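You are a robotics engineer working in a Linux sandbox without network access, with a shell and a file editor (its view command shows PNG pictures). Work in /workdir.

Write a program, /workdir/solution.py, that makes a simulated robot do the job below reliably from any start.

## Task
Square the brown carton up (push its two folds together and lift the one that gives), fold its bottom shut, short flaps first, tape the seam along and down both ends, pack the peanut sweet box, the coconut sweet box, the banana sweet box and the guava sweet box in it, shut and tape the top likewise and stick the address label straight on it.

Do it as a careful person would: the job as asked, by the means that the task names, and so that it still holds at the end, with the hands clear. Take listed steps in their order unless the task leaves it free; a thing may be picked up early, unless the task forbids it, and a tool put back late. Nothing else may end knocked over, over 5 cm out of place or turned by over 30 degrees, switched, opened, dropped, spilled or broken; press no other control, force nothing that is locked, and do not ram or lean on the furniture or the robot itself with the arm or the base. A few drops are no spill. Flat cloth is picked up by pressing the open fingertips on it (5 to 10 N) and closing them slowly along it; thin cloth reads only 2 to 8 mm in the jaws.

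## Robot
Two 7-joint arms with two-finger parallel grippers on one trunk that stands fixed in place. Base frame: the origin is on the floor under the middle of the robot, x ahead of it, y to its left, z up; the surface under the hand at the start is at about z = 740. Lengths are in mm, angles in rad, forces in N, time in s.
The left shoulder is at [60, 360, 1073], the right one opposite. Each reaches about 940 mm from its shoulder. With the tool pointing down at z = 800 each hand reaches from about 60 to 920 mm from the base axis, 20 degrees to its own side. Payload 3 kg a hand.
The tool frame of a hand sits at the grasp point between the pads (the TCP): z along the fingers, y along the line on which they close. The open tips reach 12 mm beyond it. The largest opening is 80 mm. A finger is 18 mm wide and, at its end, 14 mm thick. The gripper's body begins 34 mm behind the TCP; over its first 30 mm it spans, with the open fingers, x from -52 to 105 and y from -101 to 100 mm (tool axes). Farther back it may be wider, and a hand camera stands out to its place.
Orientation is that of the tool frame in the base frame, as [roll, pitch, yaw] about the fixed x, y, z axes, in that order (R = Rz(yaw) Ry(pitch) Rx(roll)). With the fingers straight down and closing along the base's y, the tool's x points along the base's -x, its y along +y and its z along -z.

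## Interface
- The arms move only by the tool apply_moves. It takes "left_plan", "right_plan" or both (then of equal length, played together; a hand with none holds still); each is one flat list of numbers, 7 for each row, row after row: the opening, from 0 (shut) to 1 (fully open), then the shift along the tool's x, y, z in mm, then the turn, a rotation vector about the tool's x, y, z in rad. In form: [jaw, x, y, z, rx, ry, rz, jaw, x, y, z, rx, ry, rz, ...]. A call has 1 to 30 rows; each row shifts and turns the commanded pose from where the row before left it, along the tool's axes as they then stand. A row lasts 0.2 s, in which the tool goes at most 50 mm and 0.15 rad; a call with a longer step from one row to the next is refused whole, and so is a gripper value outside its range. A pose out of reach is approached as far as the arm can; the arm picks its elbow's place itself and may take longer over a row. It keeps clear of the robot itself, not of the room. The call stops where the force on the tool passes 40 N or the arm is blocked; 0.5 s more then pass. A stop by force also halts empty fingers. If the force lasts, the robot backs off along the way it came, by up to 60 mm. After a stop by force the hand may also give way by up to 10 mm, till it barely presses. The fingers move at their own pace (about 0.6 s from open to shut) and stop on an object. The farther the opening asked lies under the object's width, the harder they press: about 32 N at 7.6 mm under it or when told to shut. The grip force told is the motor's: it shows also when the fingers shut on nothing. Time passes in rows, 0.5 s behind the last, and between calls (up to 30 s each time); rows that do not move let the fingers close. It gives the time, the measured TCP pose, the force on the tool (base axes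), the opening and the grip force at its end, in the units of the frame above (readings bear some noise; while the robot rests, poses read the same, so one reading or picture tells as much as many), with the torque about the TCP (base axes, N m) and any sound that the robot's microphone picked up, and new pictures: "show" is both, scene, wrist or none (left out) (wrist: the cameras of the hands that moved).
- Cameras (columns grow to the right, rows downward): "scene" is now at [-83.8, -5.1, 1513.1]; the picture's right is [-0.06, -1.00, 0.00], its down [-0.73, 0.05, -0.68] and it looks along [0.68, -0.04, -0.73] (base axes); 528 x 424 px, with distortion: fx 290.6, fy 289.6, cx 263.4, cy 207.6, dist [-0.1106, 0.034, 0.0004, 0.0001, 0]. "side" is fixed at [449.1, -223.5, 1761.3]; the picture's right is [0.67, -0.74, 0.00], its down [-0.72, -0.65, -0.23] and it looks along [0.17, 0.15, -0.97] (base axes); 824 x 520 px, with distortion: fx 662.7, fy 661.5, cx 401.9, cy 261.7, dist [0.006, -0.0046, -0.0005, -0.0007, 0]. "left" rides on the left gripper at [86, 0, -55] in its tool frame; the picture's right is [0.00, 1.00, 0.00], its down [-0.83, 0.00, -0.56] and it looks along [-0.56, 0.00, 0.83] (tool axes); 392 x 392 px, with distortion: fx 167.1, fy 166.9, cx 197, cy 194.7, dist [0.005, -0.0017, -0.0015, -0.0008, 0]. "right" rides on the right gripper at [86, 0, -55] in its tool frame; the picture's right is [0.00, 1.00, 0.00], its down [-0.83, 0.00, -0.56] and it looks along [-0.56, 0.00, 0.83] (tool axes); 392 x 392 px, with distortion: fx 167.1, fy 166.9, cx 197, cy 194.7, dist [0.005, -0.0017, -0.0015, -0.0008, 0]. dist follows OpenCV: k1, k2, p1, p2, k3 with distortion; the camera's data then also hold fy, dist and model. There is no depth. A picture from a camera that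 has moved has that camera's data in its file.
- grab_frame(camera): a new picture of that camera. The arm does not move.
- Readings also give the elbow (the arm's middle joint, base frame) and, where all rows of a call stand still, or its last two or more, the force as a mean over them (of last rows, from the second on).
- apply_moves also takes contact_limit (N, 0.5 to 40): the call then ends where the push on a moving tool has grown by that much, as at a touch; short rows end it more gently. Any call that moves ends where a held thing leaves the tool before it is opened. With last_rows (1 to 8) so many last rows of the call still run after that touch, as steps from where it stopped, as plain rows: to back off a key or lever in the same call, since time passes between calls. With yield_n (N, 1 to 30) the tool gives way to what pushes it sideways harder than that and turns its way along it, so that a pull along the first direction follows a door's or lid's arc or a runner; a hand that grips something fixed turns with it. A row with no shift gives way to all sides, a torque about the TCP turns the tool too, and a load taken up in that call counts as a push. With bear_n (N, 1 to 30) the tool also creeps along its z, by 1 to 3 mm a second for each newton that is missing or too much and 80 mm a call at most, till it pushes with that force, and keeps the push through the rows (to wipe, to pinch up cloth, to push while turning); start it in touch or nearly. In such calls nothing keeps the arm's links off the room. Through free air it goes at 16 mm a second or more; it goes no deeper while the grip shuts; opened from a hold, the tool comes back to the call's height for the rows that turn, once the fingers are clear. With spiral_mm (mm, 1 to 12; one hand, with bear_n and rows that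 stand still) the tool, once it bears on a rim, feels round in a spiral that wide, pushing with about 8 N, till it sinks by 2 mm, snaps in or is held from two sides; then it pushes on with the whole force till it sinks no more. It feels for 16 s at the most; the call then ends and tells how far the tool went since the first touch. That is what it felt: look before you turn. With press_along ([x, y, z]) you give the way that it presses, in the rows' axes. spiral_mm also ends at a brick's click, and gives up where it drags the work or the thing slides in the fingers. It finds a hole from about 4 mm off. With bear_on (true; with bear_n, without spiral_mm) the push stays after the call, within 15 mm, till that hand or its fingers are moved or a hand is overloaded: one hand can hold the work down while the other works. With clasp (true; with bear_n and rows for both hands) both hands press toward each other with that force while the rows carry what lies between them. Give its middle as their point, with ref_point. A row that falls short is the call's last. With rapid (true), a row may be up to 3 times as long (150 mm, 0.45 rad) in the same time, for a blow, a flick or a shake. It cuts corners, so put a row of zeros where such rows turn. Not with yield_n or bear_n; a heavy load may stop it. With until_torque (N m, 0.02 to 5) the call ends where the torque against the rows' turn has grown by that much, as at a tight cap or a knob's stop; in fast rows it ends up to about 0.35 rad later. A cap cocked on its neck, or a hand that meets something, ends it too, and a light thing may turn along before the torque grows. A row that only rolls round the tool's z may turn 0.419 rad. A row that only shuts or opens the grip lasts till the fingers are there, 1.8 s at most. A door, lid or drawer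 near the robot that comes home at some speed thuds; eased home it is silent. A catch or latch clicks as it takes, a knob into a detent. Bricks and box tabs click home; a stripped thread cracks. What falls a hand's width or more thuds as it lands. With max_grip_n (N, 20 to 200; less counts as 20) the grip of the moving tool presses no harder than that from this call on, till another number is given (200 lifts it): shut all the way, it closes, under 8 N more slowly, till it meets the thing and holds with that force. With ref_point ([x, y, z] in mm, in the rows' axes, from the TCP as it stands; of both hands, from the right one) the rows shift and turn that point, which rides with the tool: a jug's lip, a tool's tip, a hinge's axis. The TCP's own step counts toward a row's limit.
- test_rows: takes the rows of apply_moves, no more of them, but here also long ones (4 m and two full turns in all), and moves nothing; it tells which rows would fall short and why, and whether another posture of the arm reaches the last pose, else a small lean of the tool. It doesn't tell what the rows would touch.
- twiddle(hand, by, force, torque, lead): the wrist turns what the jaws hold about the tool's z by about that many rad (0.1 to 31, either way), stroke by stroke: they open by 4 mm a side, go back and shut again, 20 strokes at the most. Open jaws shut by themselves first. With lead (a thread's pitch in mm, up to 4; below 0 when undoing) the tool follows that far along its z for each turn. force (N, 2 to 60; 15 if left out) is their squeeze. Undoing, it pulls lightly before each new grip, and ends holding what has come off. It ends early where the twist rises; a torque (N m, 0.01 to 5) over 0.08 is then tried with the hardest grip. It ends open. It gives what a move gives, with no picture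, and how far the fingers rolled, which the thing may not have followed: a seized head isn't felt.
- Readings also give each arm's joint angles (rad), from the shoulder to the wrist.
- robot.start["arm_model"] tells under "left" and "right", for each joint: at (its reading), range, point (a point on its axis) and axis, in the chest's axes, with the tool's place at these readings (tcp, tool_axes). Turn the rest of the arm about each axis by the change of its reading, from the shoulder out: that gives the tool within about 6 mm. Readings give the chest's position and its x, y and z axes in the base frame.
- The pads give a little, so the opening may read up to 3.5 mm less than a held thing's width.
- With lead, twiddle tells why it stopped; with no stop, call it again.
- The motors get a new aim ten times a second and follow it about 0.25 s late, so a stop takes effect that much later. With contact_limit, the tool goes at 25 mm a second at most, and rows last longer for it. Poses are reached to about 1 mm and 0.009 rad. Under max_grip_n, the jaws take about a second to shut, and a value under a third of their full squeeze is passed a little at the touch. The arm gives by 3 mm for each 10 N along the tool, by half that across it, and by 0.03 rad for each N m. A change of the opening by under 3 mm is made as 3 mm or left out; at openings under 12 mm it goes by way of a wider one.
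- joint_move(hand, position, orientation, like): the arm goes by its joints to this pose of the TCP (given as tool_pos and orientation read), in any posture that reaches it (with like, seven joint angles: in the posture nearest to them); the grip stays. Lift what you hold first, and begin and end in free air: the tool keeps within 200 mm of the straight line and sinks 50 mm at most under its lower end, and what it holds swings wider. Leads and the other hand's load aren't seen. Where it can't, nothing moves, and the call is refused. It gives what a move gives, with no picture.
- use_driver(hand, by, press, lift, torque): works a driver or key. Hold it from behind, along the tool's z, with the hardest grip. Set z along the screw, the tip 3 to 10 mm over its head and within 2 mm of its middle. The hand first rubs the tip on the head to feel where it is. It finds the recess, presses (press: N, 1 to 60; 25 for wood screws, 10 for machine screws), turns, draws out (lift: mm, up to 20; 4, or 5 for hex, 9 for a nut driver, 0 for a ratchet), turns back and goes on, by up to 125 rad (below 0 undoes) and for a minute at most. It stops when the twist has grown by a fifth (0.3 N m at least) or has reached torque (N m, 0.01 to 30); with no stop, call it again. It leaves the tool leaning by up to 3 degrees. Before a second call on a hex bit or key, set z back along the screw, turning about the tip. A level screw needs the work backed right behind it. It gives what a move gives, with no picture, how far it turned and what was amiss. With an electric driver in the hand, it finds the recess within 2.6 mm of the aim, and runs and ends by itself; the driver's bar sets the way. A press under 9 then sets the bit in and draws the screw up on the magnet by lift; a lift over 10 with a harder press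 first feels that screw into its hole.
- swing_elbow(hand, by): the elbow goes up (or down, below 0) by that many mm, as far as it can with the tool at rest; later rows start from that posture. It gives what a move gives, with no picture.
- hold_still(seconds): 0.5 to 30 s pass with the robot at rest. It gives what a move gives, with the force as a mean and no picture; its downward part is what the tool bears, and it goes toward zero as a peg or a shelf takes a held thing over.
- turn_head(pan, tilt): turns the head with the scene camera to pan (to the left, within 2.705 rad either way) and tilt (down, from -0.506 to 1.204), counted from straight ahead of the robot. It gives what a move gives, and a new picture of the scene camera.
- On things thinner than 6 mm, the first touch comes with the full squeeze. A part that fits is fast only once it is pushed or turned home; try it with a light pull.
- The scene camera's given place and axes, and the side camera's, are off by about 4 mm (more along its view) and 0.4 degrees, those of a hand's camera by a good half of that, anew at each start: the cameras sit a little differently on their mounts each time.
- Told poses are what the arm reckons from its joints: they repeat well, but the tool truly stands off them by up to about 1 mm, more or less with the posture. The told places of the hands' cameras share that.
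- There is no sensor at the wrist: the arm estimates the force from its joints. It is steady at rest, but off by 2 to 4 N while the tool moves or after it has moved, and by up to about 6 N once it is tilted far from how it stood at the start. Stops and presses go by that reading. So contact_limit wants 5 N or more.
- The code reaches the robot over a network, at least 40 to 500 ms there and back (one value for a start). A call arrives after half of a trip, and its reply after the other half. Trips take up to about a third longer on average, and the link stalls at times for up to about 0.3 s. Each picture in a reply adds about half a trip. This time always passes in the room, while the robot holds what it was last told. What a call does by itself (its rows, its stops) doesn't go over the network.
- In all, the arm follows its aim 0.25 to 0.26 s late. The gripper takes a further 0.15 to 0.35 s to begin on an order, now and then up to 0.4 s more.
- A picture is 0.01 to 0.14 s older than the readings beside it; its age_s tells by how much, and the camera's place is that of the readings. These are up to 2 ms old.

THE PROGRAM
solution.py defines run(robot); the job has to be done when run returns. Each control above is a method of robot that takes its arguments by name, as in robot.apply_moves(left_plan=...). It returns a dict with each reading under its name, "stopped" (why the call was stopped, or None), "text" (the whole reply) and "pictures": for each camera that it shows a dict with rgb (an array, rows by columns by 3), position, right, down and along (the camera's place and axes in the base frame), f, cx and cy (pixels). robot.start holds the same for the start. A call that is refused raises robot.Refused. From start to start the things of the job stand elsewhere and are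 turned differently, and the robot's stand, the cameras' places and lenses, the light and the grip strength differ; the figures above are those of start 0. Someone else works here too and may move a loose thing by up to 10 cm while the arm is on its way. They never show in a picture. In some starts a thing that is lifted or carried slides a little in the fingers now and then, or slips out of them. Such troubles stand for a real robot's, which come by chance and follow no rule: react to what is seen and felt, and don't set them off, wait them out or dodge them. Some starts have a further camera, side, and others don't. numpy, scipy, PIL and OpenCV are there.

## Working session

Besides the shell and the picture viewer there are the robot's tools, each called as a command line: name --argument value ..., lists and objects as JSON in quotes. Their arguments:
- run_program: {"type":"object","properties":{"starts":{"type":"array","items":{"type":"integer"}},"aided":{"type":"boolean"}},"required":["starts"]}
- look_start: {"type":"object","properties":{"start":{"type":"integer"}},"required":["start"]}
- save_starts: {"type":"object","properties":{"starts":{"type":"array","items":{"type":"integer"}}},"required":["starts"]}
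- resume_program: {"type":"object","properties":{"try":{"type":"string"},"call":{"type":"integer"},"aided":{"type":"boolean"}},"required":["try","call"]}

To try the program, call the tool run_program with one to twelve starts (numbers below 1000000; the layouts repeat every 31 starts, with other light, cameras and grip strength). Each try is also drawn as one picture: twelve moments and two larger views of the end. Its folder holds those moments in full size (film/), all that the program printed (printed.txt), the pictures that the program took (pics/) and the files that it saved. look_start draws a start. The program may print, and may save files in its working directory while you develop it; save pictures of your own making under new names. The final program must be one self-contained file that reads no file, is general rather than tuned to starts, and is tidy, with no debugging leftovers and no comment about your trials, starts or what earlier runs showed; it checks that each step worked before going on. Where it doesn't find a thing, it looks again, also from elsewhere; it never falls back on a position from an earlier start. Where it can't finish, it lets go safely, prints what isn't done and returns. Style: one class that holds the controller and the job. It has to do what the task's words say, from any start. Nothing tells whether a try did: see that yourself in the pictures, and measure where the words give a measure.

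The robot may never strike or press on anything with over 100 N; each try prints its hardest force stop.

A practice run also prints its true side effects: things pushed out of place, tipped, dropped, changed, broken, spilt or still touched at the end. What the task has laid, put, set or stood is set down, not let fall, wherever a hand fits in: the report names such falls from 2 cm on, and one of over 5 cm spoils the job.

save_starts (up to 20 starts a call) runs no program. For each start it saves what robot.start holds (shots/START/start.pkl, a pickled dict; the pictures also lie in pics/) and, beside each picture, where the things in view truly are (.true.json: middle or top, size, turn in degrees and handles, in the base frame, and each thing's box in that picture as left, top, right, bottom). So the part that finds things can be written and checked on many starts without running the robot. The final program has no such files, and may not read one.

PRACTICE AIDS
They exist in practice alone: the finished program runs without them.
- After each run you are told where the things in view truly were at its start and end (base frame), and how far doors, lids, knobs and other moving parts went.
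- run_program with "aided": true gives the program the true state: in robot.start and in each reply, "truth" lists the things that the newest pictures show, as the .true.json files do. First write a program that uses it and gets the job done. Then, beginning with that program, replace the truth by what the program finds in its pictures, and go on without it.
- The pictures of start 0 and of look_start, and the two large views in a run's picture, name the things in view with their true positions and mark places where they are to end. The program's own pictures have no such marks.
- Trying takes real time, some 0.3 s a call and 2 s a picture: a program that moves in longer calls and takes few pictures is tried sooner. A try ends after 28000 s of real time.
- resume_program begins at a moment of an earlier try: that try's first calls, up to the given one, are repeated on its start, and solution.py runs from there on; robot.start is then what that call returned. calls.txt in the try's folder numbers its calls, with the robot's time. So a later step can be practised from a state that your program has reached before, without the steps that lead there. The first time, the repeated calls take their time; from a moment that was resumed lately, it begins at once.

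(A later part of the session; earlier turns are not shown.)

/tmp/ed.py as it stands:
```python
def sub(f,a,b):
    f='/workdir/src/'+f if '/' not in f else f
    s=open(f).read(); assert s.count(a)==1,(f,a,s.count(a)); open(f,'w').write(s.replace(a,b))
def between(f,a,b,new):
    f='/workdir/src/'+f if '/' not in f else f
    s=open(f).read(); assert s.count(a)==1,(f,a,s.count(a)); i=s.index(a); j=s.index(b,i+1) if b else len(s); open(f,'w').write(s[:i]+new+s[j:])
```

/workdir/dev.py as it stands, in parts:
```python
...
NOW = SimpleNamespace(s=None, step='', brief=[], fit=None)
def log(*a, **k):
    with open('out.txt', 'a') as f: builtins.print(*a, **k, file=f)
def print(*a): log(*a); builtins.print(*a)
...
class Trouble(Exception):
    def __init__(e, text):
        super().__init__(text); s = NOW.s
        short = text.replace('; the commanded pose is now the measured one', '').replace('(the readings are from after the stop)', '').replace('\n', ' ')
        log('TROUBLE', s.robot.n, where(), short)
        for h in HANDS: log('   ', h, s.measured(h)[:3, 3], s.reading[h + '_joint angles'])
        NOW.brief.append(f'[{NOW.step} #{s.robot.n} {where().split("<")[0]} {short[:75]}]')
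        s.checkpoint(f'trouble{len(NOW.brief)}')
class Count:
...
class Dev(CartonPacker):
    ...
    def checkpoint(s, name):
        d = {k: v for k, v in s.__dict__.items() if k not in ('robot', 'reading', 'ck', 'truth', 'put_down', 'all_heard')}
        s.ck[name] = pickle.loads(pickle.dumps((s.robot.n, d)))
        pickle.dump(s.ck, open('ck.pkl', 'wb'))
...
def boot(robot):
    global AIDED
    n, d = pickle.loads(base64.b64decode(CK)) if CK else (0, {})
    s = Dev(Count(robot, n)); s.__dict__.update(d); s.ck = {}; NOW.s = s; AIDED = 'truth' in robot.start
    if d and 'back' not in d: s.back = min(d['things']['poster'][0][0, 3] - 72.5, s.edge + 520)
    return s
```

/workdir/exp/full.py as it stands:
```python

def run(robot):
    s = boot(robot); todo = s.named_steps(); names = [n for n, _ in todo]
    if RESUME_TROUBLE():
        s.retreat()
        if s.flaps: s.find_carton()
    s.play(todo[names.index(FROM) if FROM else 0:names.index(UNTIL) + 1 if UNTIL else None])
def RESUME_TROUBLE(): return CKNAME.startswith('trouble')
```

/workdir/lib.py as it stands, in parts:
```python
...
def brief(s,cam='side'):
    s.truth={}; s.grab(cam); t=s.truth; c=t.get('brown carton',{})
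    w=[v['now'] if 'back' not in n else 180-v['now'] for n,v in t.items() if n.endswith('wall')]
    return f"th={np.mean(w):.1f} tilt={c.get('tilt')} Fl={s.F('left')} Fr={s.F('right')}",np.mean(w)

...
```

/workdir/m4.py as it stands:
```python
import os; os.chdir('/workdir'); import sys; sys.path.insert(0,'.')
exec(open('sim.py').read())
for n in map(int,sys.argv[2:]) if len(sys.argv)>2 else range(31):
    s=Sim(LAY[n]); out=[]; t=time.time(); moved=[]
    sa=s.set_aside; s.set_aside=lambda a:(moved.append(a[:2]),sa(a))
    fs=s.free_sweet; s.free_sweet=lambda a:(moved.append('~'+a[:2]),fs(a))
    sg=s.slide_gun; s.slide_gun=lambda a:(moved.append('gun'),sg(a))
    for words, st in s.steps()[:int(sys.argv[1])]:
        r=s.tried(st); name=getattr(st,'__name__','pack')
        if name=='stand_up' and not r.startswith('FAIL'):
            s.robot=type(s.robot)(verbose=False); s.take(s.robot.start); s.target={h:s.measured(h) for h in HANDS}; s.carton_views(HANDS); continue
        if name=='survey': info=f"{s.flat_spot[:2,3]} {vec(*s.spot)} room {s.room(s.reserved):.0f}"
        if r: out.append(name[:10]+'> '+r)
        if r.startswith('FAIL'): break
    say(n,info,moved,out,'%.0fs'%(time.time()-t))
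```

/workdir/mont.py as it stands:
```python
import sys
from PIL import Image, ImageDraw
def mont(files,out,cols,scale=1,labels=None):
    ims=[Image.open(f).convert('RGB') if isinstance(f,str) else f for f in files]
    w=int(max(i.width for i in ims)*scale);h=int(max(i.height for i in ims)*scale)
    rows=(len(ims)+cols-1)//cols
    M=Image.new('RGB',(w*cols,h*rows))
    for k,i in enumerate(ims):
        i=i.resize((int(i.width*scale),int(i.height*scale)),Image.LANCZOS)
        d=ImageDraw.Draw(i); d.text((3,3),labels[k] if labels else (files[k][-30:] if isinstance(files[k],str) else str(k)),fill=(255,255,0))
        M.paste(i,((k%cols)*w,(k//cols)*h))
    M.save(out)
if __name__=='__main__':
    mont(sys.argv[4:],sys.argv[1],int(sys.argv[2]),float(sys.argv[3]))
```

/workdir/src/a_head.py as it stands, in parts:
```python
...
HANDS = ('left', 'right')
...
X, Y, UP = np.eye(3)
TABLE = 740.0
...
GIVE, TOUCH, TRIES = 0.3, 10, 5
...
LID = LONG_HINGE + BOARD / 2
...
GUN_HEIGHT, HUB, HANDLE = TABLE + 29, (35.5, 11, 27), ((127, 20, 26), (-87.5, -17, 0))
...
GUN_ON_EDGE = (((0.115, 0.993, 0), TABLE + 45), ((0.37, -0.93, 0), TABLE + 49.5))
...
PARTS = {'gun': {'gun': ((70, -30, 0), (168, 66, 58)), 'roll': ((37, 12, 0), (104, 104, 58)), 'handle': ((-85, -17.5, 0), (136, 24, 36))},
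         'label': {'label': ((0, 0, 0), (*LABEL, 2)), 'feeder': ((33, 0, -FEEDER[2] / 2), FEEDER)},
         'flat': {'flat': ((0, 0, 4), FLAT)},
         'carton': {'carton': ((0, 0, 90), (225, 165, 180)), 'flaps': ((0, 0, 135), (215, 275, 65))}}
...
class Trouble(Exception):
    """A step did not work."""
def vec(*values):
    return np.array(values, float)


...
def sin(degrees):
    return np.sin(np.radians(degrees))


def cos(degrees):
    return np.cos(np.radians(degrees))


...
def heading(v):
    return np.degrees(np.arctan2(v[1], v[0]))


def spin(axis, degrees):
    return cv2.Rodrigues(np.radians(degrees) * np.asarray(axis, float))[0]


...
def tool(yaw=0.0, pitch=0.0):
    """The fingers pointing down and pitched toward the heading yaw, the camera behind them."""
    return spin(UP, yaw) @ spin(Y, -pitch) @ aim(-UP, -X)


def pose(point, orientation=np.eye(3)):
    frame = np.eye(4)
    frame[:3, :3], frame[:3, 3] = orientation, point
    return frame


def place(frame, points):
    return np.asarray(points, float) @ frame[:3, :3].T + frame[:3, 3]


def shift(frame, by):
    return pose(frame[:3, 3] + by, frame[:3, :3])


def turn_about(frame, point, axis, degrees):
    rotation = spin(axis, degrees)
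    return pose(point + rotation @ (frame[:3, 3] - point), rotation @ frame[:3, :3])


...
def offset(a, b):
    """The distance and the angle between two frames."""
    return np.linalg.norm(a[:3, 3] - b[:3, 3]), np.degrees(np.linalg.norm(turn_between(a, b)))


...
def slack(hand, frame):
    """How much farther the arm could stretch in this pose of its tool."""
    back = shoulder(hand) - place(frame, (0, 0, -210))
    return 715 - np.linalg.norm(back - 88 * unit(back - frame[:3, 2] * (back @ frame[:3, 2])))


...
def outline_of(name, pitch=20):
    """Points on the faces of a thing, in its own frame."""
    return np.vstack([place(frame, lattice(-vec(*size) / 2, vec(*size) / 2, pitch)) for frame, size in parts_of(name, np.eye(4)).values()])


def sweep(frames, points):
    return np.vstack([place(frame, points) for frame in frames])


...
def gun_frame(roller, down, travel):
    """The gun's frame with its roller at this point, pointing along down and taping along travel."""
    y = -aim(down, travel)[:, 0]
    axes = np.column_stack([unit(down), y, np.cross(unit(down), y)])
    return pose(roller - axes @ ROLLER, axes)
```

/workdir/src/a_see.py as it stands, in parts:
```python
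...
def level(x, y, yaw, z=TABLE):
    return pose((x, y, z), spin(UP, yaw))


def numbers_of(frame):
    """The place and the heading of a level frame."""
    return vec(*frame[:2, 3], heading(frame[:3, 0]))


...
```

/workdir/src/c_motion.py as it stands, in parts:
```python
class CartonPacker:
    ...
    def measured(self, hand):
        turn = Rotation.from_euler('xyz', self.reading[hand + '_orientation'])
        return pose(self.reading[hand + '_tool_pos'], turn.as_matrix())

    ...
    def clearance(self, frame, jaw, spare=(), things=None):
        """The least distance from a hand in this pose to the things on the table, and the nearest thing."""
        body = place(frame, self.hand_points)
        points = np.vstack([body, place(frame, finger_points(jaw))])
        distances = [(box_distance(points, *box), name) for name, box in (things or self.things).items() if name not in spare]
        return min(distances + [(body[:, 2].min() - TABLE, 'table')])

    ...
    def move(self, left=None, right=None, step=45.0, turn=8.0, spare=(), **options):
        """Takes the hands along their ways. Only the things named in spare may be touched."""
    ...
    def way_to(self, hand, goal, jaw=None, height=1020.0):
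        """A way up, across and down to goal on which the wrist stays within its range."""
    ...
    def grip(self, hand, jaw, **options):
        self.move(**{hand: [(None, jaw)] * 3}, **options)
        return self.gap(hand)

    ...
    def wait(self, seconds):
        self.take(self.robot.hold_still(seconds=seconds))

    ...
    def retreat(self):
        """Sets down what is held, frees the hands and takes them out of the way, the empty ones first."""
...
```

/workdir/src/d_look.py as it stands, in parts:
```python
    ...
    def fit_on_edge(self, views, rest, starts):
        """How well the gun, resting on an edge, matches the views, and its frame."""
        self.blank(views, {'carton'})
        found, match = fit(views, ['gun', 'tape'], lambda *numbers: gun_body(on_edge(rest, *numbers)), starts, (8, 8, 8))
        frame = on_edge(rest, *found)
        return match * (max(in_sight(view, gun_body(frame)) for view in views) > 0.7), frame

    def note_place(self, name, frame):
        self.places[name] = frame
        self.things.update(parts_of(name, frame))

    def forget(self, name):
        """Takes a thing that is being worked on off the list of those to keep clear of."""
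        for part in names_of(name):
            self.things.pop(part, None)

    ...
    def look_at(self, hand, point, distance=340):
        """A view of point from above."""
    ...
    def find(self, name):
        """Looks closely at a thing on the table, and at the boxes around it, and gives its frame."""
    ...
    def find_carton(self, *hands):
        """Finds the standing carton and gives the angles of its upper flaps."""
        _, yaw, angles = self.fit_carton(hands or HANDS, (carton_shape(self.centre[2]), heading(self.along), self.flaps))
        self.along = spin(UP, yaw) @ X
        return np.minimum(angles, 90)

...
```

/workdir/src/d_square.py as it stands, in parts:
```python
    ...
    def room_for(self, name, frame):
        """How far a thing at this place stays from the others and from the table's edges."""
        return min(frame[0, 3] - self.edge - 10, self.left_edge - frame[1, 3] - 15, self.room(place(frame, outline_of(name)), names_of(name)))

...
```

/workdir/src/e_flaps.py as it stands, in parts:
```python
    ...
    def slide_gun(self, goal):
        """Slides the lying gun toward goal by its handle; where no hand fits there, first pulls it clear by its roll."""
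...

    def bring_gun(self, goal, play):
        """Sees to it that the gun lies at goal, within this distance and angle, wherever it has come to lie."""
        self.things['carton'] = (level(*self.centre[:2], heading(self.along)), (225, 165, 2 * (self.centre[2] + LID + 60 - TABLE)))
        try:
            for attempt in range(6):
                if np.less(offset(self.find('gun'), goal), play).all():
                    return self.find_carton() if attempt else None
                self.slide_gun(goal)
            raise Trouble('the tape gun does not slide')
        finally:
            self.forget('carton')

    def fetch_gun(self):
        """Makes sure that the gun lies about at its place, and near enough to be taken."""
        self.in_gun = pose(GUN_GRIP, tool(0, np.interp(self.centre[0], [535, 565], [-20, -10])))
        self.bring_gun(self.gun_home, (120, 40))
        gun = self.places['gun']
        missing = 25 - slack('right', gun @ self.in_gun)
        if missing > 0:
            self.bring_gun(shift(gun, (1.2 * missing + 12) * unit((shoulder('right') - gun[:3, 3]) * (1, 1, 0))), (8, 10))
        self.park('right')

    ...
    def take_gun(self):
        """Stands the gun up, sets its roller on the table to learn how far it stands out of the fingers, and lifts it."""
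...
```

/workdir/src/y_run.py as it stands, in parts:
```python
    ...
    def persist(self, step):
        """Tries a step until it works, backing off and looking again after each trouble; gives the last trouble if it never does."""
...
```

```bash
cd /workdir; python3 - <<'E'
exec(open('/tmp/ed.py').read())
between('e_flaps.py', "    def bring_gun(self", "    def fetch_gun", '''    def topple_gun(self):
        """Pinches the roll of the gun that rests on an edge, slides it to where there is room and tips it onto its plate."""
        gun, outline = self.places['gun'], outline_of('gun', 40)
        grasp = pose((*place(gun, (*HUB[:2], 0))[:2], TABLE + 98), tool(heading(gun[:3, 0])))

        def tipped(frame, angle, by):
            return shift(turn_about(frame, (*grasp[:2, 3] - 29 * gun[:2, 2], TABLE), np.cross(gun[:3, 2], UP), angle), by)

        def room(by):
            return self.room(sweep([shift(gun, stage) for stage in np.linspace(0, by, 10)], outline), PARTS['gun'])

        for distance, direction in product(range(0, 300, 20), range(0, 360, 20)):
            by = distance * spin(UP, direction) @ X
            way = [tipped(grasp, angle, by) for angle in (0, 15, 30, 45)]
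            away, lying = way[-1] @ pose((0, 0, -80)), tipped(gun, 90, by)
            if (self.room_for('gun', lying) > 30 and room(by) > min(5, room(0 * by) - 1)
                    and all(min(self.clearance(frame, 1, PARTS['gun'])[0], slack('right', frame)) > 8 for frame in (*way, away))):
                break
        else:
            raise Trouble('there is no room to lay the tape gun down')
        self.move(right=self.way_to('right', shift(grasp, 70 * UP), 1.0))
        self.move(right=grasp, step=8, spare=PARTS['gun'], contact_limit=TOUCH)
        self.forget('gun')
        if not 44 < self.grip('right', 0, max_grip_n=30) < 64:
            raise Trouble('the roll of the tape gun is not between the fingers')
        self.move(right=way, step=10, turn=3)
        self.grip('right', 1)
        self.move(right=away, step=6)
        self.note_place('gun', lying)

    def bring_gun(self, goal, play):
        """Sees to it that the gun lies at goal, within this distance and angle, wherever it has come to rest."""
        self.things['carton'] = (level(*self.centre[:2], heading(self.along)), (225, 165, 2 * (self.centre[2] + LID + 60 - TABLE)))
        try:
            for attempt in range(7):
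                gun = self.find('gun')
                if np.less(offset(gun, goal), play).all():
                    return self.find_carton() if attempt else None
                if gun[2, 2] < 0.5:
                    self.topple_gun()
                else:
                    self.slide_gun(goal)
            raise Trouble('the tape gun does not slide')
        finally:
            self.forget('carton')

''')
E
FROM=return_gun UNTIL=return_gun ./mk exp/full.py 104_start114 trouble2
```

```text
try 104_start114 call 468 ['468 710.9 s apply_moves\n']
```

resume_program --try "104_start114" --call 468 --aided true

```text
start 114: the program ran to its end; ended at 739 s after 28 calls; force stops 0; side effects: none; picture: runs/105_start114/film.png
truly, at the start (base frame, mm): brown carton middle [563.0, -313.0, 742.0], turned -25.0 degrees; peanut sweet box middle [594.0, -37.0, 759.0], turned 121.0 degrees; brown carton inside top [544.0, -354.0, 818.0], turned -25.0 degrees; coconut sweet box middle [498.0, 162.0, 757.0], turned -109.0 degrees; banana sweet box middle [452.0, -155.0, 755.0], turned -73.0 degrees; guava sweet box middle [656.0, 189.0, 758.0], turned 141.0 degrees; address label middle [770.0, 44.0, 815.0], turned -61.0 degrees; brown carton left wall middle [536.0, -300.0, 748.0], turned to 2.0 degrees (shut 90.0, open 0.0); brown carton left bottom flap middle [500.0, -377.0, 748.0], turned to 0.0 degrees (shut 90.0, open 0.0); brown carton front bottom flap middle [525.0, -394.0, 742.0], turned to 0.0 degrees (shut 90.0, open 0.0); brown carton left top flap middle [572.0, -224.0, 748.0], turned to 0.0 degrees (shut 90.0, open 0.0); brown carton front top flap middle [601.0, -233.0, 742.0], turned to 0.0 degrees (shut 90.0, open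 0.0); brown carton back wall middle [699.0, -377.0, 751.0], turned to 178.0 degrees (shut 90.0, open 0.0); brown carton back bottom flap middle [661.0, -458.0, 751.0], turned to 0.0 degrees (shut 90.0, open 0.0); brown carton back top flap middle [737.0, -297.0, 751.0], turned to 0.0 degrees (shut 90.0, open 0.0); label feeder middle [799.0, 60.0, 777.0], turned -61.0 degrees
truly, at the end (base frame, mm): brown carton middle [532.0, -149.0, 866.0], turned -179.0 degrees; peanut sweet box middle [566.0, 277.0, 759.0], turned 135.0 degrees; brown carton inside top [533.0, -226.0, 911.0], turned -179.0 degrees; coconut sweet box middle [498.0, 162.0, 757.0], turned -109.0 degrees; banana sweet box middle [469.0, 27.0, 755.0], turned -135.0 degrees; guava sweet box middle [656.0, 189.0, 758.0], turned 141.0 degrees; address label middle [770.0, 44.0, 815.0], turned -61.0 degrees; brown carton front bottom flap middle [532.0, -187.0, 917.0], turned to 89.5 degrees (shut 90.0, open 0.0); brown carton right bottom flap middle [464.0, -227.0, 913.0], turned to 89.7 degrees (shut 90.0, open 0.0); brown carton back wall middle [533.0, -303.0, 866.0], turned to 90.3 degrees (shut 90.0, open 0.0); brown carton back bottom flap middle [533.0, -265.0, 918.0], turned to 89.4 degrees (shut 90.0, open 0.0); red tape gun middle [579.0, -556.0, 769.0], turned 3.0 degrees; brown carton left bottom flap middle [601.0, -225.0, 913.0], turned to 89.7 degrees (shut 90.0, open 0.0); brown carton right wall middle [426.0, -227.0, 866.0], turned to 89.7 degrees (shut 90.0, open 0.0); brown carton back top flap middle [533.0, -302.0, 778.0], turned to 1.4 degrees (shut 90.0, open 0.0); brown carton left wall middle [639.0, -225.0, 866.0], turned to 89.7 degrees (shut 90.0, open 0.0)
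truly, parts that move: brown carton left wall turns from 90 (shut) to 0 (open) degrees: 2 at the start, 2 to 135 on the way, 89.7 at the end; brown carton left bottom flap turns from 90 (shut) to 0 (open) degrees: 0 at the start, 0 to 105.2 on the way, 89.7 at the end; brown carton front bottom flap turns from 90 (shut) to 0 (open) degrees: 0 at the start, -76.1 to 90.3 on the way, 89.5 at the end; brown carton left top flap turns from 90 (shut) to 0 (open) degrees: 0 at the start, 0 to 0.3 on the way, 0.3 at the end; brown carton front top flap turns from 90 (shut) to 0 (open) degrees: 0 at the start, 0 to 3.5 on the way, 1 at the end; brown carton back wall turns from 90 (shut) to 0 (open) degrees: 178 at the start, 45 to 178 on the way, 90.3 at the end; brown carton back bottom flap turns from 90 (shut) to 0 (open) degrees: 0 at the start, -76.7 to 90.3 on the way, 89.4 at the end; brown carton back top flap turns from 90 (shut) to 0 (open) degrees: 0 at the start, -0.2 to 2.2 on the way, 1.4 at the end
DONE
```

```bash
cd /workdir; cat > exp/edge.py <<'E'

def run(robot):
    s = boot(robot); s.retreat(); s.find_carton()
    for t, xy, yaw in ((55, (720, -450), 10), (-40, (640, -480), 10)):
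        NOW.step = 'edge'; s.fetch_gun(); s.take_gun(); s.put_down.clear()
        R = spin(UP, yaw)
        def at(t, z): return gun_frame(vec(*xy, TABLE + z), R @ vec(sin(t), 0, -cos(t)), R @ vec(-cos(t), 0, -sin(t))) @ s.in_gun
        s.move(right=[at(0, 60), at(t, 40), at(t, 15)], step=20)
        s.grip('right', 0.6); s.wait(2); s.retreat(); s.checkpoint('edge%d' % t)
        log('RECOVER', s.robot.n)
        print(t, s.persist(partial(s.return_gun, (20, 10))), *NOW.brief[-4:])
E
./mk exp/edge.py 104_start114 trouble2
```

```text
try 104_start114 call 468 ['468 710.9 s apply_moves\n']
```

resume_program --try "104_start114" --call 468 --aided true

```text
start 114: the program crashed; ended at 744 s after 33 calls; force stops 0; side effects: parcel gun is still touched; picture: runs/106_start114/film.png
truly, at the start (base frame, mm): brown carton middle [563.0, -313.0, 742.0], turned -25.0 degrees; peanut sweet box middle [594.0, -37.0, 759.0], turned 121.0 degrees; brown carton inside top [544.0, -354.0, 818.0], turned -25.0 degrees; coconut sweet box middle [498.0, 162.0, 757.0], turned -109.0 degrees; banana sweet box middle [452.0, -155.0, 755.0], turned -73.0 degrees; guava sweet box middle [656.0, 189.0, 758.0], turned 141.0 degrees; address label middle [770.0, 44.0, 815.0], turned -61.0 degrees; brown carton left wall middle [536.0, -300.0, 748.0], turned to 2.0 degrees (shut 90.0, open 0.0); brown carton left bottom flap middle [500.0, -377.0, 748.0], turned to 0.0 degrees (shut 90.0, open 0.0); brown carton front bottom flap middle [525.0, -394.0, 742.0], turned to 0.0 degrees (shut 90.0, open 0.0); brown carton left top flap middle [572.0, -224.0, 748.0], turned to 0.0 degrees (shut 90.0, open 0.0); brown carton front top flap middle [601.0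, -233.0, 742.0], turned to 0.0 degrees (shut 90.0, open 0.0); brown carton back wall middle [699.0, -377.0, 751.0], turned to 178.0 degrees (shut 90.0, open 0.0); brown carton back bottom flap middle [661.0, -458.0, 751.0], turned to 0.0 degrees (shut 90.0, open 0.0); brown carton back top flap middle [737.0, -297.0, 751.0], turned to 0.0 degrees (shut 90.0, open 0.0); label feeder middle [799.0, 60.0, 777.0], turned -61.0 degrees
truly, at the end (base frame, mm): brown carton middle [532.0, -149.0, 866.0], turned -179.0 degrees; peanut sweet box middle [566.0, 277.0, 759.0], turned 135.0 degrees; brown carton inside top [533.0, -226.0, 911.0], turned -179.0 degrees; coconut sweet box middle [498.0, 162.0, 757.0], turned -109.0 degrees; banana sweet box middle [469.0, 27.0, 755.0], turned -135.0 degrees; guava sweet box middle [656.0, 189.0, 758.0], turned 141.0 degrees; address label middle [770.0, 44.0, 815.0], turned -61.0 degrees; red tape gun middle [584.0, -555.0, 769.0], turned 8.0 degrees; brown carton front bottom flap middle [532.0, -187.0, 917.0], turned to 89.5 degrees (shut 90.0, open 0.0); brown carton right bottom flap middle [464.0, -227.0, 913.0], turned to 89.7 degrees (shut 90.0, open 0.0); brown carton back wall middle [533.0, -303.0, 866.0], turned to 90.3 degrees (shut 90.0, open 0.0); brown carton left bottom flap middle [601.0, -225.0, 913.0], turned to 89.7 degrees (shut 90.0, open 0.0); brown carton back bottom flap middle [533.0, -265.0, 918.0], turned to 89.4 degrees (shut 90.0, open 0.0); brown carton right wall middle [426.0, -227.0, 866.0], turned to 89.7 degrees (shut 90.0, open 0.0); brown carton left wall middle [639.0, -225.0, 866.0], turned to 89.7 degrees (shut 90.0, open 0.0); brown carton front top flap middle [532.0, -150.0, 778.0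], turned to 1.0 degrees (shut 90.0, open 0.0)
truly, parts that move: brown carton left wall turns from 90 (shut) to 0 (open) degrees: 2 at the start, 2 to 89.7 on the way, 89.7 at the end; brown carton left bottom flap turns from 90 (shut) to 0 (open) degrees: 0 at the start, 0 to 89.7 on the way, 89.7 at the end; brown carton front bottom flap turns from 90 (shut) to 0 (open) degrees: 0 at the start, 0 to 89.5 on the way, 89.5 at the end; brown carton left top flap turns from 90 (shut) to 0 (open) degrees: 0 at the start, 0 to 0.3 on the way, 0.3 at the end; brown carton front top flap turns from 90 (shut) to 0 (open) degrees: 0 at the start, 0 to 1 on the way, 1 at the end; brown carton back wall turns from 90 (shut) to 0 (open) degrees: 178 at the start, 90.3 to 178 on the way, 90.3 at the end; brown carton back bottom flap turns from 90 (shut) to 0 (open) degrees: 0 at the start, 0 to 89.4 on the way, 89.4 at the end; brown carton back top flap turns from 90 (shut) to 0 (open) degrees: 0 at the start, 0 to 1.4 on the way, 1.4 at the end
Traceback (most recent call last):
  File "solution.py", line 1818, in run
    NOW.step = 'edge'; s.fetch_gun(); s.take_gun(); s.put_down.clear()
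                                      ~~~~~~~~~~^^
  File "solution.py", line 1785, in take_gun
    super().take_gun()
    ~~~~~~~~~~~~~~~~^^
  File "solution.py", line 1286, in take_gun
    self.grip_gun(self.in_gun)
    ~~~~~~~~~~~~~^^^^^^^^^^^^^
  File "solution.py", line 1179, in grip_gun
    self.move(right=grasp, step=10, spare=PARTS['gun'], contact_limit=TOUCH)
    ~~~~~~~~~^^^^^^^^^^^^^^^^^^^^^^^^^^^^^^^^^^^^^^^^^^^^^^^^^^^^^^^^^^^^^^^
  File "solution.py", line 1732, in move
    try: super().move(left, right, **k)
         ~~~~~~~~~~~~^^^^^^^^^^^^^^^^^^
  File "solution.py", line 507, in move
    raise Trouble(stopped)
<run_path>.Trouble: stopped in row 2 (right hand): the force on the tool changed by as much as was asked; the commanded pose now lies on the row's line, as far along as the tool got
```

```bash
cd /workdir; d=$(ls -d runs/106_*); grep -E "see gun|MOVED red|RECOVER|TROUBLE|fit_on_edge" $d/out.txt | cut -c1-170; grep topple $d/moves.txt | cut -c1-120
```

```text
  MOVED red tape gun [ 597. -528.  826.]@714.5 -> [ 582. -554.  769.]@716.6 yaw 8.0 tilt 0
  #493 see gun True 0.98 [ 583.7 -554.5] 7.5 err [ 1.7 -0.5] -0.5
TROUBLE 501 grip_gun:1179<take_gun:1286 stopped in row 2 (right hand): the force on the tool changed by as much as was asked; the commanded pose now lies on the row's lin
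```

```bash
cd /workdir; d=$(ls -d runs/106_*); tail -4 $d/moves.txt | cut -c1-140; tail -4 $d/log.txt | sed -E 's/ l \[.*\| r/ r/' | cut -c1-200; tail -6 $d/out.txt | cut -c1-200; grep -E "grip_gun" runs/104_start114/moves.txt | cut -c1-120; ls $d/pics $d/film; python3 mont.py v/m.png 3 1.3 $(ls $d/pics/*right.png | tail -2) $(ls $d/film/*.png | tail -1)
```

```text
492 t=735 look_at:736<find:766 r[ 609 -598 1035] F[-2.7 -1.1  0. ] g79.9 
496 t=738 park:559<fetch_gun:1265 r[ 407 -537 1022] F[0.2 1.4 0. ] g79.9 
498 t=742 grip_gun:1177<take_gun:1286 r[ 553 -603  804] F[-1.4  1.8  7.2] g48.1 
501 t=744 grip_gun:1179<take_gun:1286 r[ 553 -604  804] F[-0.9 -0.9  2.6] g47.7 
496 t=738.5 r [407.0, -537.0, 1022.3] F[0.2, 1.4, 0.0] g79.9 q[-0.129, -0.522, -0.342, 2.733, -0.298, 0.784, -0.339]  
498 t=742.0 r [553.9, -603.6, 804.4] F[-1.4, 1.8, 7.2] g48.1 q[-0.126, 0.536, -0.283, 2.086, -0.147, 0.702, -0.476]  
499 t=None l None FNone gNone qNone | r None FNone gNone qNone  
501 t=744.1 r [553.9, -604.0, 804.4] F[-0.9, -0.9, 2.6] g47.7 q[-0.127, 0.536, -0.281, 2.086, -0.147, 0.702, -0.476]  stopped in row 2 (right hand): the force on the tool changed by as much as was ask
      err [-0.1 -5.9  0.8] -0.6 th=90 kB=89 kt=1 fB=90 lB=90 rB=90 rt=-0
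  #493 see gun True 0.98 [ 583.7 -554.5] 7.5 err [ 1.7 -0.5] -0.5
  #499 confirm:782<grip_gun:1178 gun [-3.2  0.5  0.9] 0.76
TROUBLE 501 grip_gun:1179<take_gun:1286 stopped in row 2 (right hand): the force on the tool changed by as much as was asked; the commanded pose now lies on the row's line, as far along as the tool go
    left [ 461.8  -33.9 1141.2] [0.679, -0.22, 0.063, 2.311, 0.515, 0.569, -0.845]
    right [ 553.9 -604.   804.4] [-0.127, 0.536, -0.281, 2.086, -0.147, 0.702, -0.476]
357 t=550 grip_gun:1144<take_gun:1219 r[ 591 -659  820] F[1.9 0.4 0.7] g47.7 
360 t=554 grip_gun:1146<take_gun:1219 r[ 592 -658  776] F[-1.2 -1.6  0.7] g47.7 
363 t=557 grip_gun:1149<take_gun:1219 r[ 591 -658  776] F[-0.5 -1.7  1.2] g21.8 
401 t=610 grip_gun:1144<take_gun:1219 r[ 571 -615  821] F[-0.2 -0.9  1.5] g48.1 
404 t=613 grip_gun:1146<take_gun:1219 r[ 571 -614  776] F[ 1.5 -0.4  1.3] g48.1 
407 t=616 grip_gun:1149<take_gun:1219 r[ 571 -614  776] F[ 1.9 -2.2  3.4] g21.8 
runs/106_start114/film:
00_703s.png
01_703s.png
02_703s.png
03_742s.png
04_742s.png
05_742s.png
06_742s.png
07_742s.png
08_742s.png
09_744s.png
10_744s.png
11_744s.png

runs/106_start114/pics:
539_left.json
539_left.png
540_right.json
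540_right.png
543_right.json
543_right.png
550_right.json
550_right.png
```

View /workdir/v/m.png

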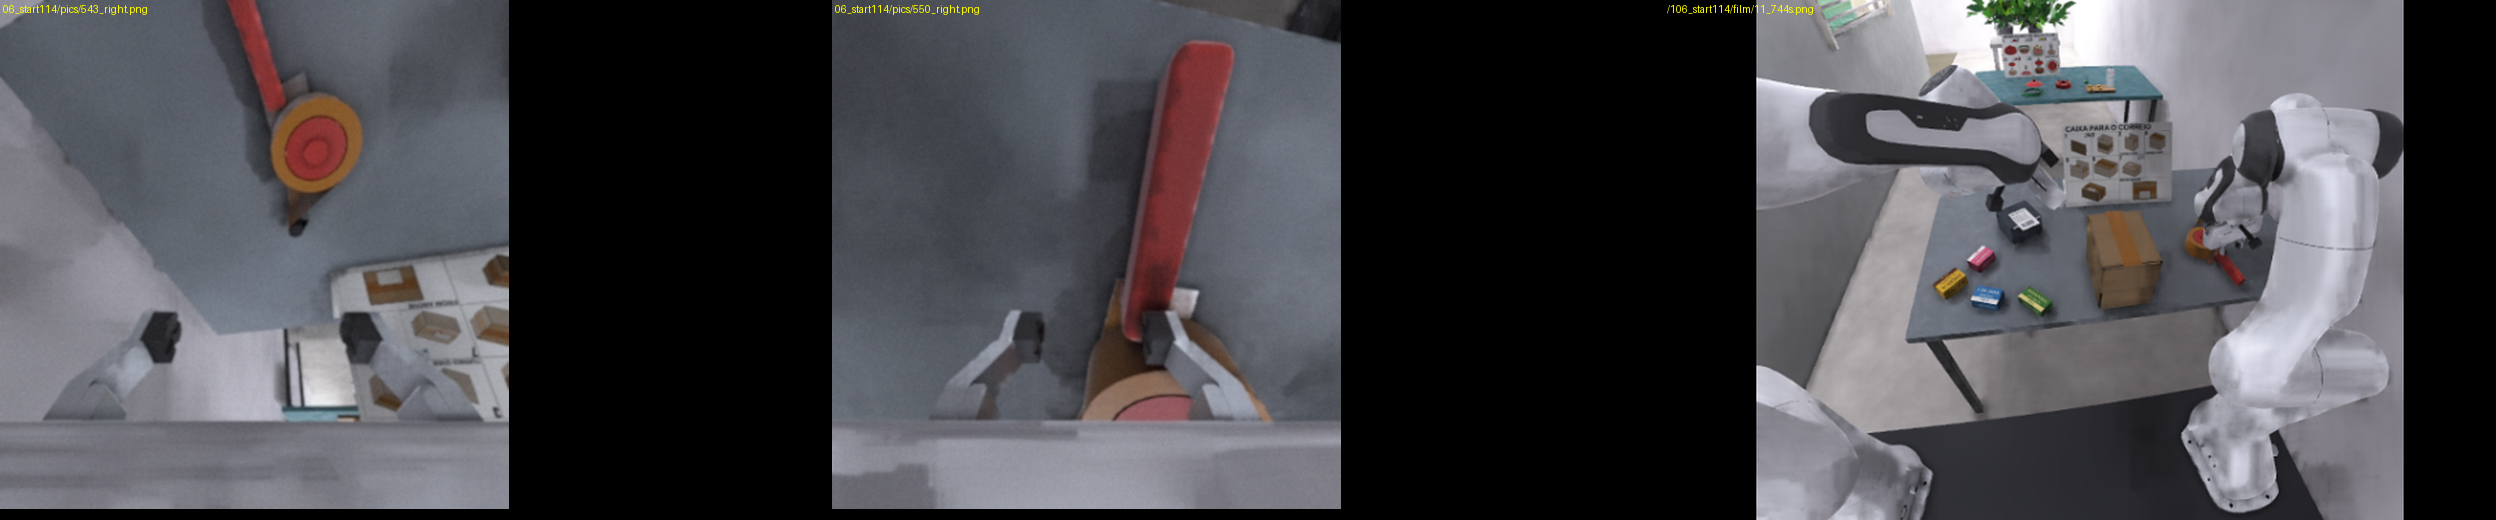

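```bash
cd /workdir; python3 - <<'E'
exec(open('/tmp/ed.py').read())
sub('/workdir/dev.py', "    if d and 'back' not in d:", "    for h in HANDS:\n        if offset(s.target[h], s.measured(h))[0] > 12: s.target[h] = s.measured(h)\n    if d and 'back' not in d:")
E
./mk exp/edge.py 104_start114 trouble2
```

```text
try 104_start114 call 468 ['468 710.9 s apply_moves\n']
```

resume_program --try "104_start114" --call 468 --aided true

```text
start 114: the program crashed; ended at 770 s after 57 calls; force stops 0; side effects: parcel gun is still touched; picture: runs/107_start114/film.png
truly, at the start (base frame, mm): brown carton middle [563.0, -313.0, 742.0], turned -25.0 degrees; peanut sweet box middle [594.0, -37.0, 759.0], turned 121.0 degrees; brown carton inside top [544.0, -354.0, 818.0], turned -25.0 degrees; coconut sweet box middle [498.0, 162.0, 757.0], turned -109.0 degrees; banana sweet box middle [452.0, -155.0, 755.0], turned -73.0 degrees; guava sweet box middle [656.0, 189.0, 758.0], turned 141.0 degrees; address label middle [770.0, 44.0, 815.0], turned -61.0 degrees; brown carton left wall middle [536.0, -300.0, 748.0], turned to 2.0 degrees (shut 90.0, open 0.0); brown carton left bottom flap middle [500.0, -377.0, 748.0], turned to 0.0 degrees (shut 90.0, open 0.0); brown carton front bottom flap middle [525.0, -394.0, 742.0], turned to 0.0 degrees (shut 90.0, open 0.0); brown carton left top flap middle [572.0, -224.0, 748.0], turned to 0.0 degrees (shut 90.0, open 0.0); brown carton front top flap middle [601.0, -233.0, 742.0], turned to 0.0 degrees (shut 90.0, open 0.0); brown carton back wall middle [699.0, -377.0, 751.0], turned to 178.0 degrees (shut 90.0, open 0.0); brown carton back bottom flap middle [661.0, -458.0, 751.0],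 turned to 0.0 degrees (shut 90.0, open 0.0); brown carton back top flap middle [737.0, -297.0, 751.0], turned to 0.0 degrees (shut 90.0, open 0.0); label feeder middle [799.0, 60.0, 777.0], turned -61.0 degrees
truly, at the end (base frame, mm): brown carton middle [532.0, -149.0, 866.0], turned -179.0 degrees; peanut sweet box middle [566.0, 277.0, 759.0], turned 135.0 degrees; brown carton inside top [533.0, -226.0, 911.0], turned -179.0 degrees; coconut sweet box middle [498.0, 162.0, 757.0], turned -109.0 degrees; banana sweet box middle [469.0, 27.0, 755.0], turned -135.0 degrees; guava sweet box middle [656.0, 189.0, 758.0], turned 141.0 degrees; address label middle [770.0, 44.0, 815.0], turned -61.0 degrees; red tape gun middle [649.0, -471.0, 1107.0], turned -71.0 degrees; brown carton front bottom flap middle [532.0, -187.0, 917.0], turned to 89.5 degrees (shut 90.0, open 0.0); brown carton right bottom flap middle [464.0, -227.0, 913.0], turned to 89.7 degrees (shut 90.0, open 0.0); brown carton back bottom flap middle [533.0, -265.0, 918.0], turned to 89.4 degrees (shut 90.0, open 0.0); brown carton left bottom flap middle [601.0, -225.0, 913.0], turned to 89.7 degrees (shut 90.0, open 0.0); brown carton right wall middle [426.0, -227.0, 866.0], turned to 89.7 degrees (shut 90.0, open 0.0); brown carton back wall middle [533.0, -303.0, 866.0], turned to 90.3 degrees (shut 90.0, open 0.0); brown carton left wall middle [639.0, -225.0, 866.0], turned to 89.7 degrees (shut 90.0, open 0.0); brown carton front top flap middle [532.0, -150.0, 778.0], turned to 1.0 degrees (shut 90.0, open 0.0)
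truly, parts that move: brown carton left wall turns from 90 (shut) to 0 (open) degrees: 2 at the start, 2 to 89.7 on the way, 89.7 at the end; brown carton left bottom flap turns from 90 (shut) to 0 (open) degrees: 0 at the start, 0 to 89.7 on the way, 89.7 at the end; brown carton front bottom flap turns from 90 (shut) to 0 (open) degrees: 0 at the start, 0 to 89.5 on the way, 89.5 at the end; brown carton left top flap turns from 90 (shut) to 0 (open) degrees: 0 at the start, 0 to 0.3 on the way, 0.3 at the end; brown carton front top flap turns from 90 (shut) to 0 (open) degrees: 0 at the start, 0 to 1 on the way, 1 at the end; brown carton back wall turns from 90 (shut) to 0 (open) degrees: 178 at the start, 90.3 to 178 on the way, 90.3 at the end; brown carton back bottom flap turns from 90 (shut) to 0 (open) degrees: 0 at the start, 0 to 89.4 on the way, 89.4 at the end; brown carton back top flap turns from 90 (shut) to 0 (open) degrees: 0 at the start, 0 to 1.4 on the way, 1.4 at the end
Traceback (most recent call last):
  File "solution.py", line 1823, in run
    s.move(right=[at(0, 60), at(t, 40), at(t, 15)], step=20)
    ~~~~~~^^^^^^^^^^^^^^^^^^^^^^^^^^^^^^^^^^^^^^^^^^^^^^^^^^
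  File "solution.py", line 1732, in move
    try: super().move(left, right, **k)
         ~~~~~~~~~~~~^^^^^^^^^^^^^^^^^^
  File "solution.py", line 499, in move
    raise Trouble('out of reach: ' + short)
<run_path>.Trouble: out of reach: right hand would fall short: row 11 (row 11: the arm is stretched; short by 9.0 mm and 0.0 rad; another posture of the arm reaches the last pose)
```

```bash
cd /workdir; d=$(ls -d runs/107_*); grep -E "see gun|MOVED red|RECOVER|TROUBLE|fit_on_edge" $d/out.txt | cut -c1-170; grep topple $d/moves.txt | cut -c1-120
```

```text
  MOVED red tape gun [ 597. -528.  826.]@714.5 -> [ 582. -554.  769.]@716.6 yaw 8.0 tilt 0
  #493 see gun True 0.98 [ 583.9 -554.7] 7.2 err [ 1.9 -0.7] -0.8
TROUBLE 525 run:1823<<module>:75 out of reach: right hand would fall short: row 11 (row 11: the arm is stretched; short by 9.0 mm and 0.0 rad; another posture of the arm 
```

```bash
cd /workdir; sed -i 's/((55, (720, -450), 10), (-40, (640, -480), 10))/((55, (650, -440), 10), (-40, (560, -470), 10))/; s/at(0, 60), at(t, 40)/at(t, 60)/' exp/edge.py; ./mk exp/edge.py 104_start114 trouble2
```

```text
try 104_start114 call 468 ['468 710.9 s apply_moves\n']
```

resume_program --try "104_start114" --call 468 --aided true

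```text
start 114: the program ran to its end; ended at 1048 s after 242 calls; force stops 0; side effects: none; picture: runs/108_start114/film.png
truly, at the start (base frame, mm): brown carton middle [563.0, -313.0, 742.0], turned -25.0 degrees; peanut sweet box middle [594.0, -37.0, 759.0], turned 121.0 degrees; brown carton inside top [544.0, -354.0, 818.0], turned -25.0 degrees; coconut sweet box middle [498.0, 162.0, 757.0], turned -109.0 degrees; banana sweet box middle [452.0, -155.0, 755.0], turned -73.0 degrees; guava sweet box middle [656.0, 189.0, 758.0], turned 141.0 degrees; address label middle [770.0, 44.0, 815.0], turned -61.0 degrees; brown carton left wall middle [536.0, -300.0, 748.0], turned to 2.0 degrees (shut 90.0, open 0.0); brown carton left bottom flap middle [500.0, -377.0, 748.0], turned to 0.0 degrees (shut 90.0, open 0.0); brown carton front bottom flap middle [525.0, -394.0, 742.0], turned to 0.0 degrees (shut 90.0, open 0.0); brown carton left top flap middle [572.0, -224.0, 748.0], turned to 0.0 degrees (shut 90.0, open 0.0); brown carton front top flap middle [601.0, -233.0, 742.0], turned to 0.0 degrees (shut 90.0, open 0.0); brown carton back wall middle [699.0, -377.0, 751.0], turned to 178.0 degrees (shut 90.0, open 0.0); brown carton back bottom flap middle [661.0, -458.0, 751.0], turned to 0.0 degrees (shut 90.0, open 0.0); brown carton back top flap middle [737.0, -297.0, 751.0], turned to 0.0 degrees (shut 90.0, open 0.0); label feeder middle [799.0, 60.0, 777.0], turned -61.0 degrees
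truly, at the end (base frame, mm): brown carton middle [532.0, -149.0, 866.0], turned -179.0 degrees; peanut sweet box middle [566.0, 277.0, 759.0], turned 135.0 degrees; brown carton inside top [533.0, -226.0, 911.0], turned -179.0 degrees; coconut sweet box middle [498.0, 162.0, 757.0], turned -109.0 degrees; banana sweet box middle [469.0, 27.0, 755.0], turned -135.0 degrees; guava sweet box middle [656.0, 189.0, 758.0], turned 141.0 degrees; address label middle [770.0, 44.0, 815.0], turned -61.0 degrees; brown carton front bottom flap middle [532.0, -187.0, 917.0], turned to 89.5 degrees (shut 90.0, open 0.0); brown carton right bottom flap middle [464.0, -227.0, 913.0], turned to 89.7 degrees (shut 90.0, open 0.0); brown carton back wall middle [533.0, -303.0, 866.0], turned to 90.3 degrees (shut 90.0, open 0.0); brown carton back bottom flap middle [533.0, -265.0, 918.0], turned to 89.4 degrees (shut 90.0, open 0.0); brown carton left bottom flap middle [601.0, -225.0, 913.0], turned to 89.7 degrees (shut 90.0, open 0.0); brown carton right wall middle [426.0, -227.0, 866.0], turned to 89.7 degrees (shut 90.0, open 0.0); brown carton back top flap middle [533.0, -302.0, 778.0], turned to 1.4 degrees (shut 90.0, open 0.0); red tape gun middle [625.0, -628.0, 769.0], turned 18.0 degrees; brown carton left wall middle [639.0, -225.0, 866.0], turned to 89.7 degrees (shut 90.0, open 0.0)
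truly, parts that move: brown carton left wall turns from 90 (shut) to 0 (open) degrees: 2 at the start, 2 to 89.7 on the way, 89.7 at the end; brown carton left bottom flap turns from 90 (shut) to 0 (open) degrees: 0 at the start, 0 to 89.7 on the way, 89.7 at the end; brown carton front bottom flap turns from 90 (shut) to 0 (open) degrees: 0 at the start, 0 to 89.5 on the way, 89.5 at the end; brown carton left top flap turns from 90 (shut) to 0 (open) degrees: 0 at the start, 0 to 0.3 on the way, 0.3 at the end; brown carton front top flap turns from 90 (shut) to 0 (open) degrees: 0 at the start, 0 to 1 on the way, 1 at the end; brown carton back wall turns from 90 (shut) to 0 (open) degrees: 178 at the start, 90.3 to 178 on the way, 90.3 at the end; brown carton back bottom flap turns from 90 (shut) to 0 (open) degrees: 0 at the start, 0 to 89.4 on the way, 89.4 at the end; brown carton back top flap turns from 90 (shut) to 0 (open) degrees: 0 at the start, 0 to 1.4 on the way, 1.4 at the end
55 None
-40 None [edge #644  the right hand would meet the table]
```

```bash
cd /workdir; d=$(ls -d runs/108_*); grep -E "see gun|MOVED red|RECOVER|TROUBLE|fit_on_edge" $d/out.txt | cut -c1-170; grep topple $d/moves.txt | cut -c1-120
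```

```text
  MOVED red tape gun [ 597. -528.  826.]@714.5 -> [ 581. -554.  769.]@716.6 yaw 11.0 tilt 0
  #493 see gun True 0.98 [ 582.3 -554.3] 10.2 err [ 1.3 -0.3] -0.8
  MOVED red tape gun [ 617. -460.  893.]@793.3 -> [ 616. -464.  786.]@797.7 yaw 24.0 tilt 90
RECOVER 545
  #548 fit_on_edge:711<recognise:700 gun [ 616.3 -463.9   23.5] 0.92
  #548 fit_on_edge:711<recognise:700 gun [ 617.2 -465.1   22.7] 0.44
  #548 see gun True 0.44 [ 616.3 -463.9] 23.5 err [0.3 0.1] -0.5
  #551 fit_on_edge:711<recognise:700 gun [ 615.3 -463.7   23.4] 0.88
  #551 fit_on_edge:711<recognise:700 gun [ 616.1 -465.2   21.8] 0.55
  #551 see gun True 0.55 [ 615.3 -463.7] 23.4 err [-0.7  0.3] -0.6
  MOVED red tape gun [ 616. -464.  786.]@815.1 -> [ 571. -611.  793.]@822.2 yaw 27.0 tilt 54
  MOVED red tape gun [ 566. -597.  785.]@826.3 -> [ 564. -583.  769.]@830.2 yaw 23.0 tilt 0
  #568 see gun True 0.94 [ 565.5 -582.8] 22.5 err [1.5 0.2] -0.5
  MOVED red tape gun [ 564. -582.  769.]@845.9 -> [ 627. -629.  769.]@849.4 yaw 18.0 tilt 0
  #586 see gun True 0.94 [ 628.5 -628.9] 18.4 err [ 1.5 -0.9] 0.4
  #600 see gun True 0.93 [ 628.6 -628.7] 18.2 err [ 1.6 -0.7] 0.2
TROUBLE 644 <lambda>:569<retreat:573 the right hand would meet the table
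  MOVED red tape gun [ 675. -450.  805.]@933.6 -> [ 728. -440.  789.]@937.4 yaw -170.0 tilt 90
RECOVER 652
  #655 fit_on_edge:711<recognise:700 gun [ 737.  -481.8  132.3] 0.22
  #655 fit_on_edge:711<recognise:700 gun [ 728.3 -438.5  190.6] 0.59
  #655 see gun True 0.59 [ 728.3 -438.5] -169.4 err [0.3 1.5] 0.6
  #658 fit_on_edge:711<recognise:700 gun [ 728.8 -442.5  190.2] 0.89
  #658 fit_on_edge:711<recognise:700 gun [ 728.3 -441.1  189.6] 0.92
  #658 see gun True 0.92 [ 728.3 -441.1] -170.4 err [ 0.3 -1.1] -0.4
  MOVED red tape gun [ 728. -442.  789.]@967.2 -> [ 689. -610.  798.]@974.3 yaw 179.0 tilt 60
  MOVED red tape gun [ 689. -610.  798.]@974.3 -> [ 686. -595.  797.]@977.2 yaw 175.0 tilt 45
  MOVED red tape gun [ 686. -590.  788.]@979.4 -> [ 681. -553.  769.]@983.3 yaw 173.0 tilt 0
  #677 see gun True 0.93 [ 679.8 -551.6] 171.8 err [-1.2  1.4] -1.2
  MOVED red tape gun [ 681. -550.  769.]@1010.5 -> [ 649. -597.  769.]@1017.8 yaw 83.0 tilt 0
  MOVED red tape gun [ 649. -597.  769.]@1017.8 -> [ 625. -628.  769.]@1023.4 yaw 18.0 tilt 0
  #699 see gun True 0.94 [ 626.9 -629. ] 17.8 err [ 1.9 -1. ] -0.2
553 t=809 topple_gun:1231<bring_gun:1250 r[ 646 -450  908] F[-0.2  0.2  2.3] g79.9 
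555 t=813 topple_gun:1232<bring_gun:1250 r[ 647 -450  837] F[-0.4 -1.7 -0.6] g79.9 
557 t=815 topple_gun:1234<bring_gun:1250 r[ 646 -450  837] F[-0.1 -1.7 -0.6] g50.0 
561 t=824 topple_gun:1236<bring_gun:1250 r[ 585 -554  829] F[-0.4  1.6 -4.4] g50.0 
563 t=826 topple_gun:1237<bring_gun:1250 r[ 584 -554  829] F[ 0.7  2.7 -0.2] g79.9 
565 t=830 topple_gun:1238<bring_gun:1250 r[ 561 -504  885] F[ 1.7  0.  -0.7] g79.9 
660 t=961 topple_gun:1231<bring_gun:1250 r[ 692 -446  908] F[-0.6 -2.1 -0.3] g79.9 
662 t=964 topple_gun:1232<bring_gun:1250 r[ 692 -446  838] F[ 0.3 -0.8  0.1] g79.9 
664 t=967 topple_gun:1234<bring_gun:1250 r[ 692 -446  838] F[-0.7 -0.4 -0.6] g54.0 
668 t=977 topple_gun:1236<bring_gun:1250 r[ 643 -567  830] F[ 0.5  2.5 -3.7] g54.0 
670 t=979 topple_gun:1237<bring_gun:1250 r[ 643 -566  830] F[-0.4  2.2 -1.5] g79.9 
672 t=983 topple_gun:1238<bring_gun:1250 r[ 633 -511  886] F[-0.3 -0.5 -2.1] g79.9 
```

```bash
cd /workdir; python3 - <<'E'
exec(open('/tmp/ed.py').read())
sub('e_flaps.py', '''        gun, outline = self.places['gun'], outline_of('gun', 40)
''', '''        gun, outline = self.places['gun'], outline_of('gun', 40)
        views = [self.look_at('right', place(gun, (0, 0, aside))) for aside in (-120, 120)]
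        _, gun = max((self.fit_on_edge(views, rest, [numbers_of(gun)]) for rest in GUN_ON_EDGE), key=first)
        self.note_place('gun', gun)
''')
E
./simall.sh 22 2>&1 | grep -E "FAIL|Error" | head; cat simall.sh; ./mk exp/full.py
```

```text
#!/bin/bash
(python3 m4.py $1 $(seq 0 2 30) > /tmp/a.txt 2>&1 &  python3 m4.py $1 $(seq 1 2 29) > /tmp/b.txt 2>&1; wait); grep -hv "^ *IK" /tmp/a.txt /tmp/b.txt | sort -n | sed -E "s/'//g; s/ ?[lr]:look_at:[0-9.]+//g; s/[a-z_]+>(, |\])//g" | cut -c1-220
```

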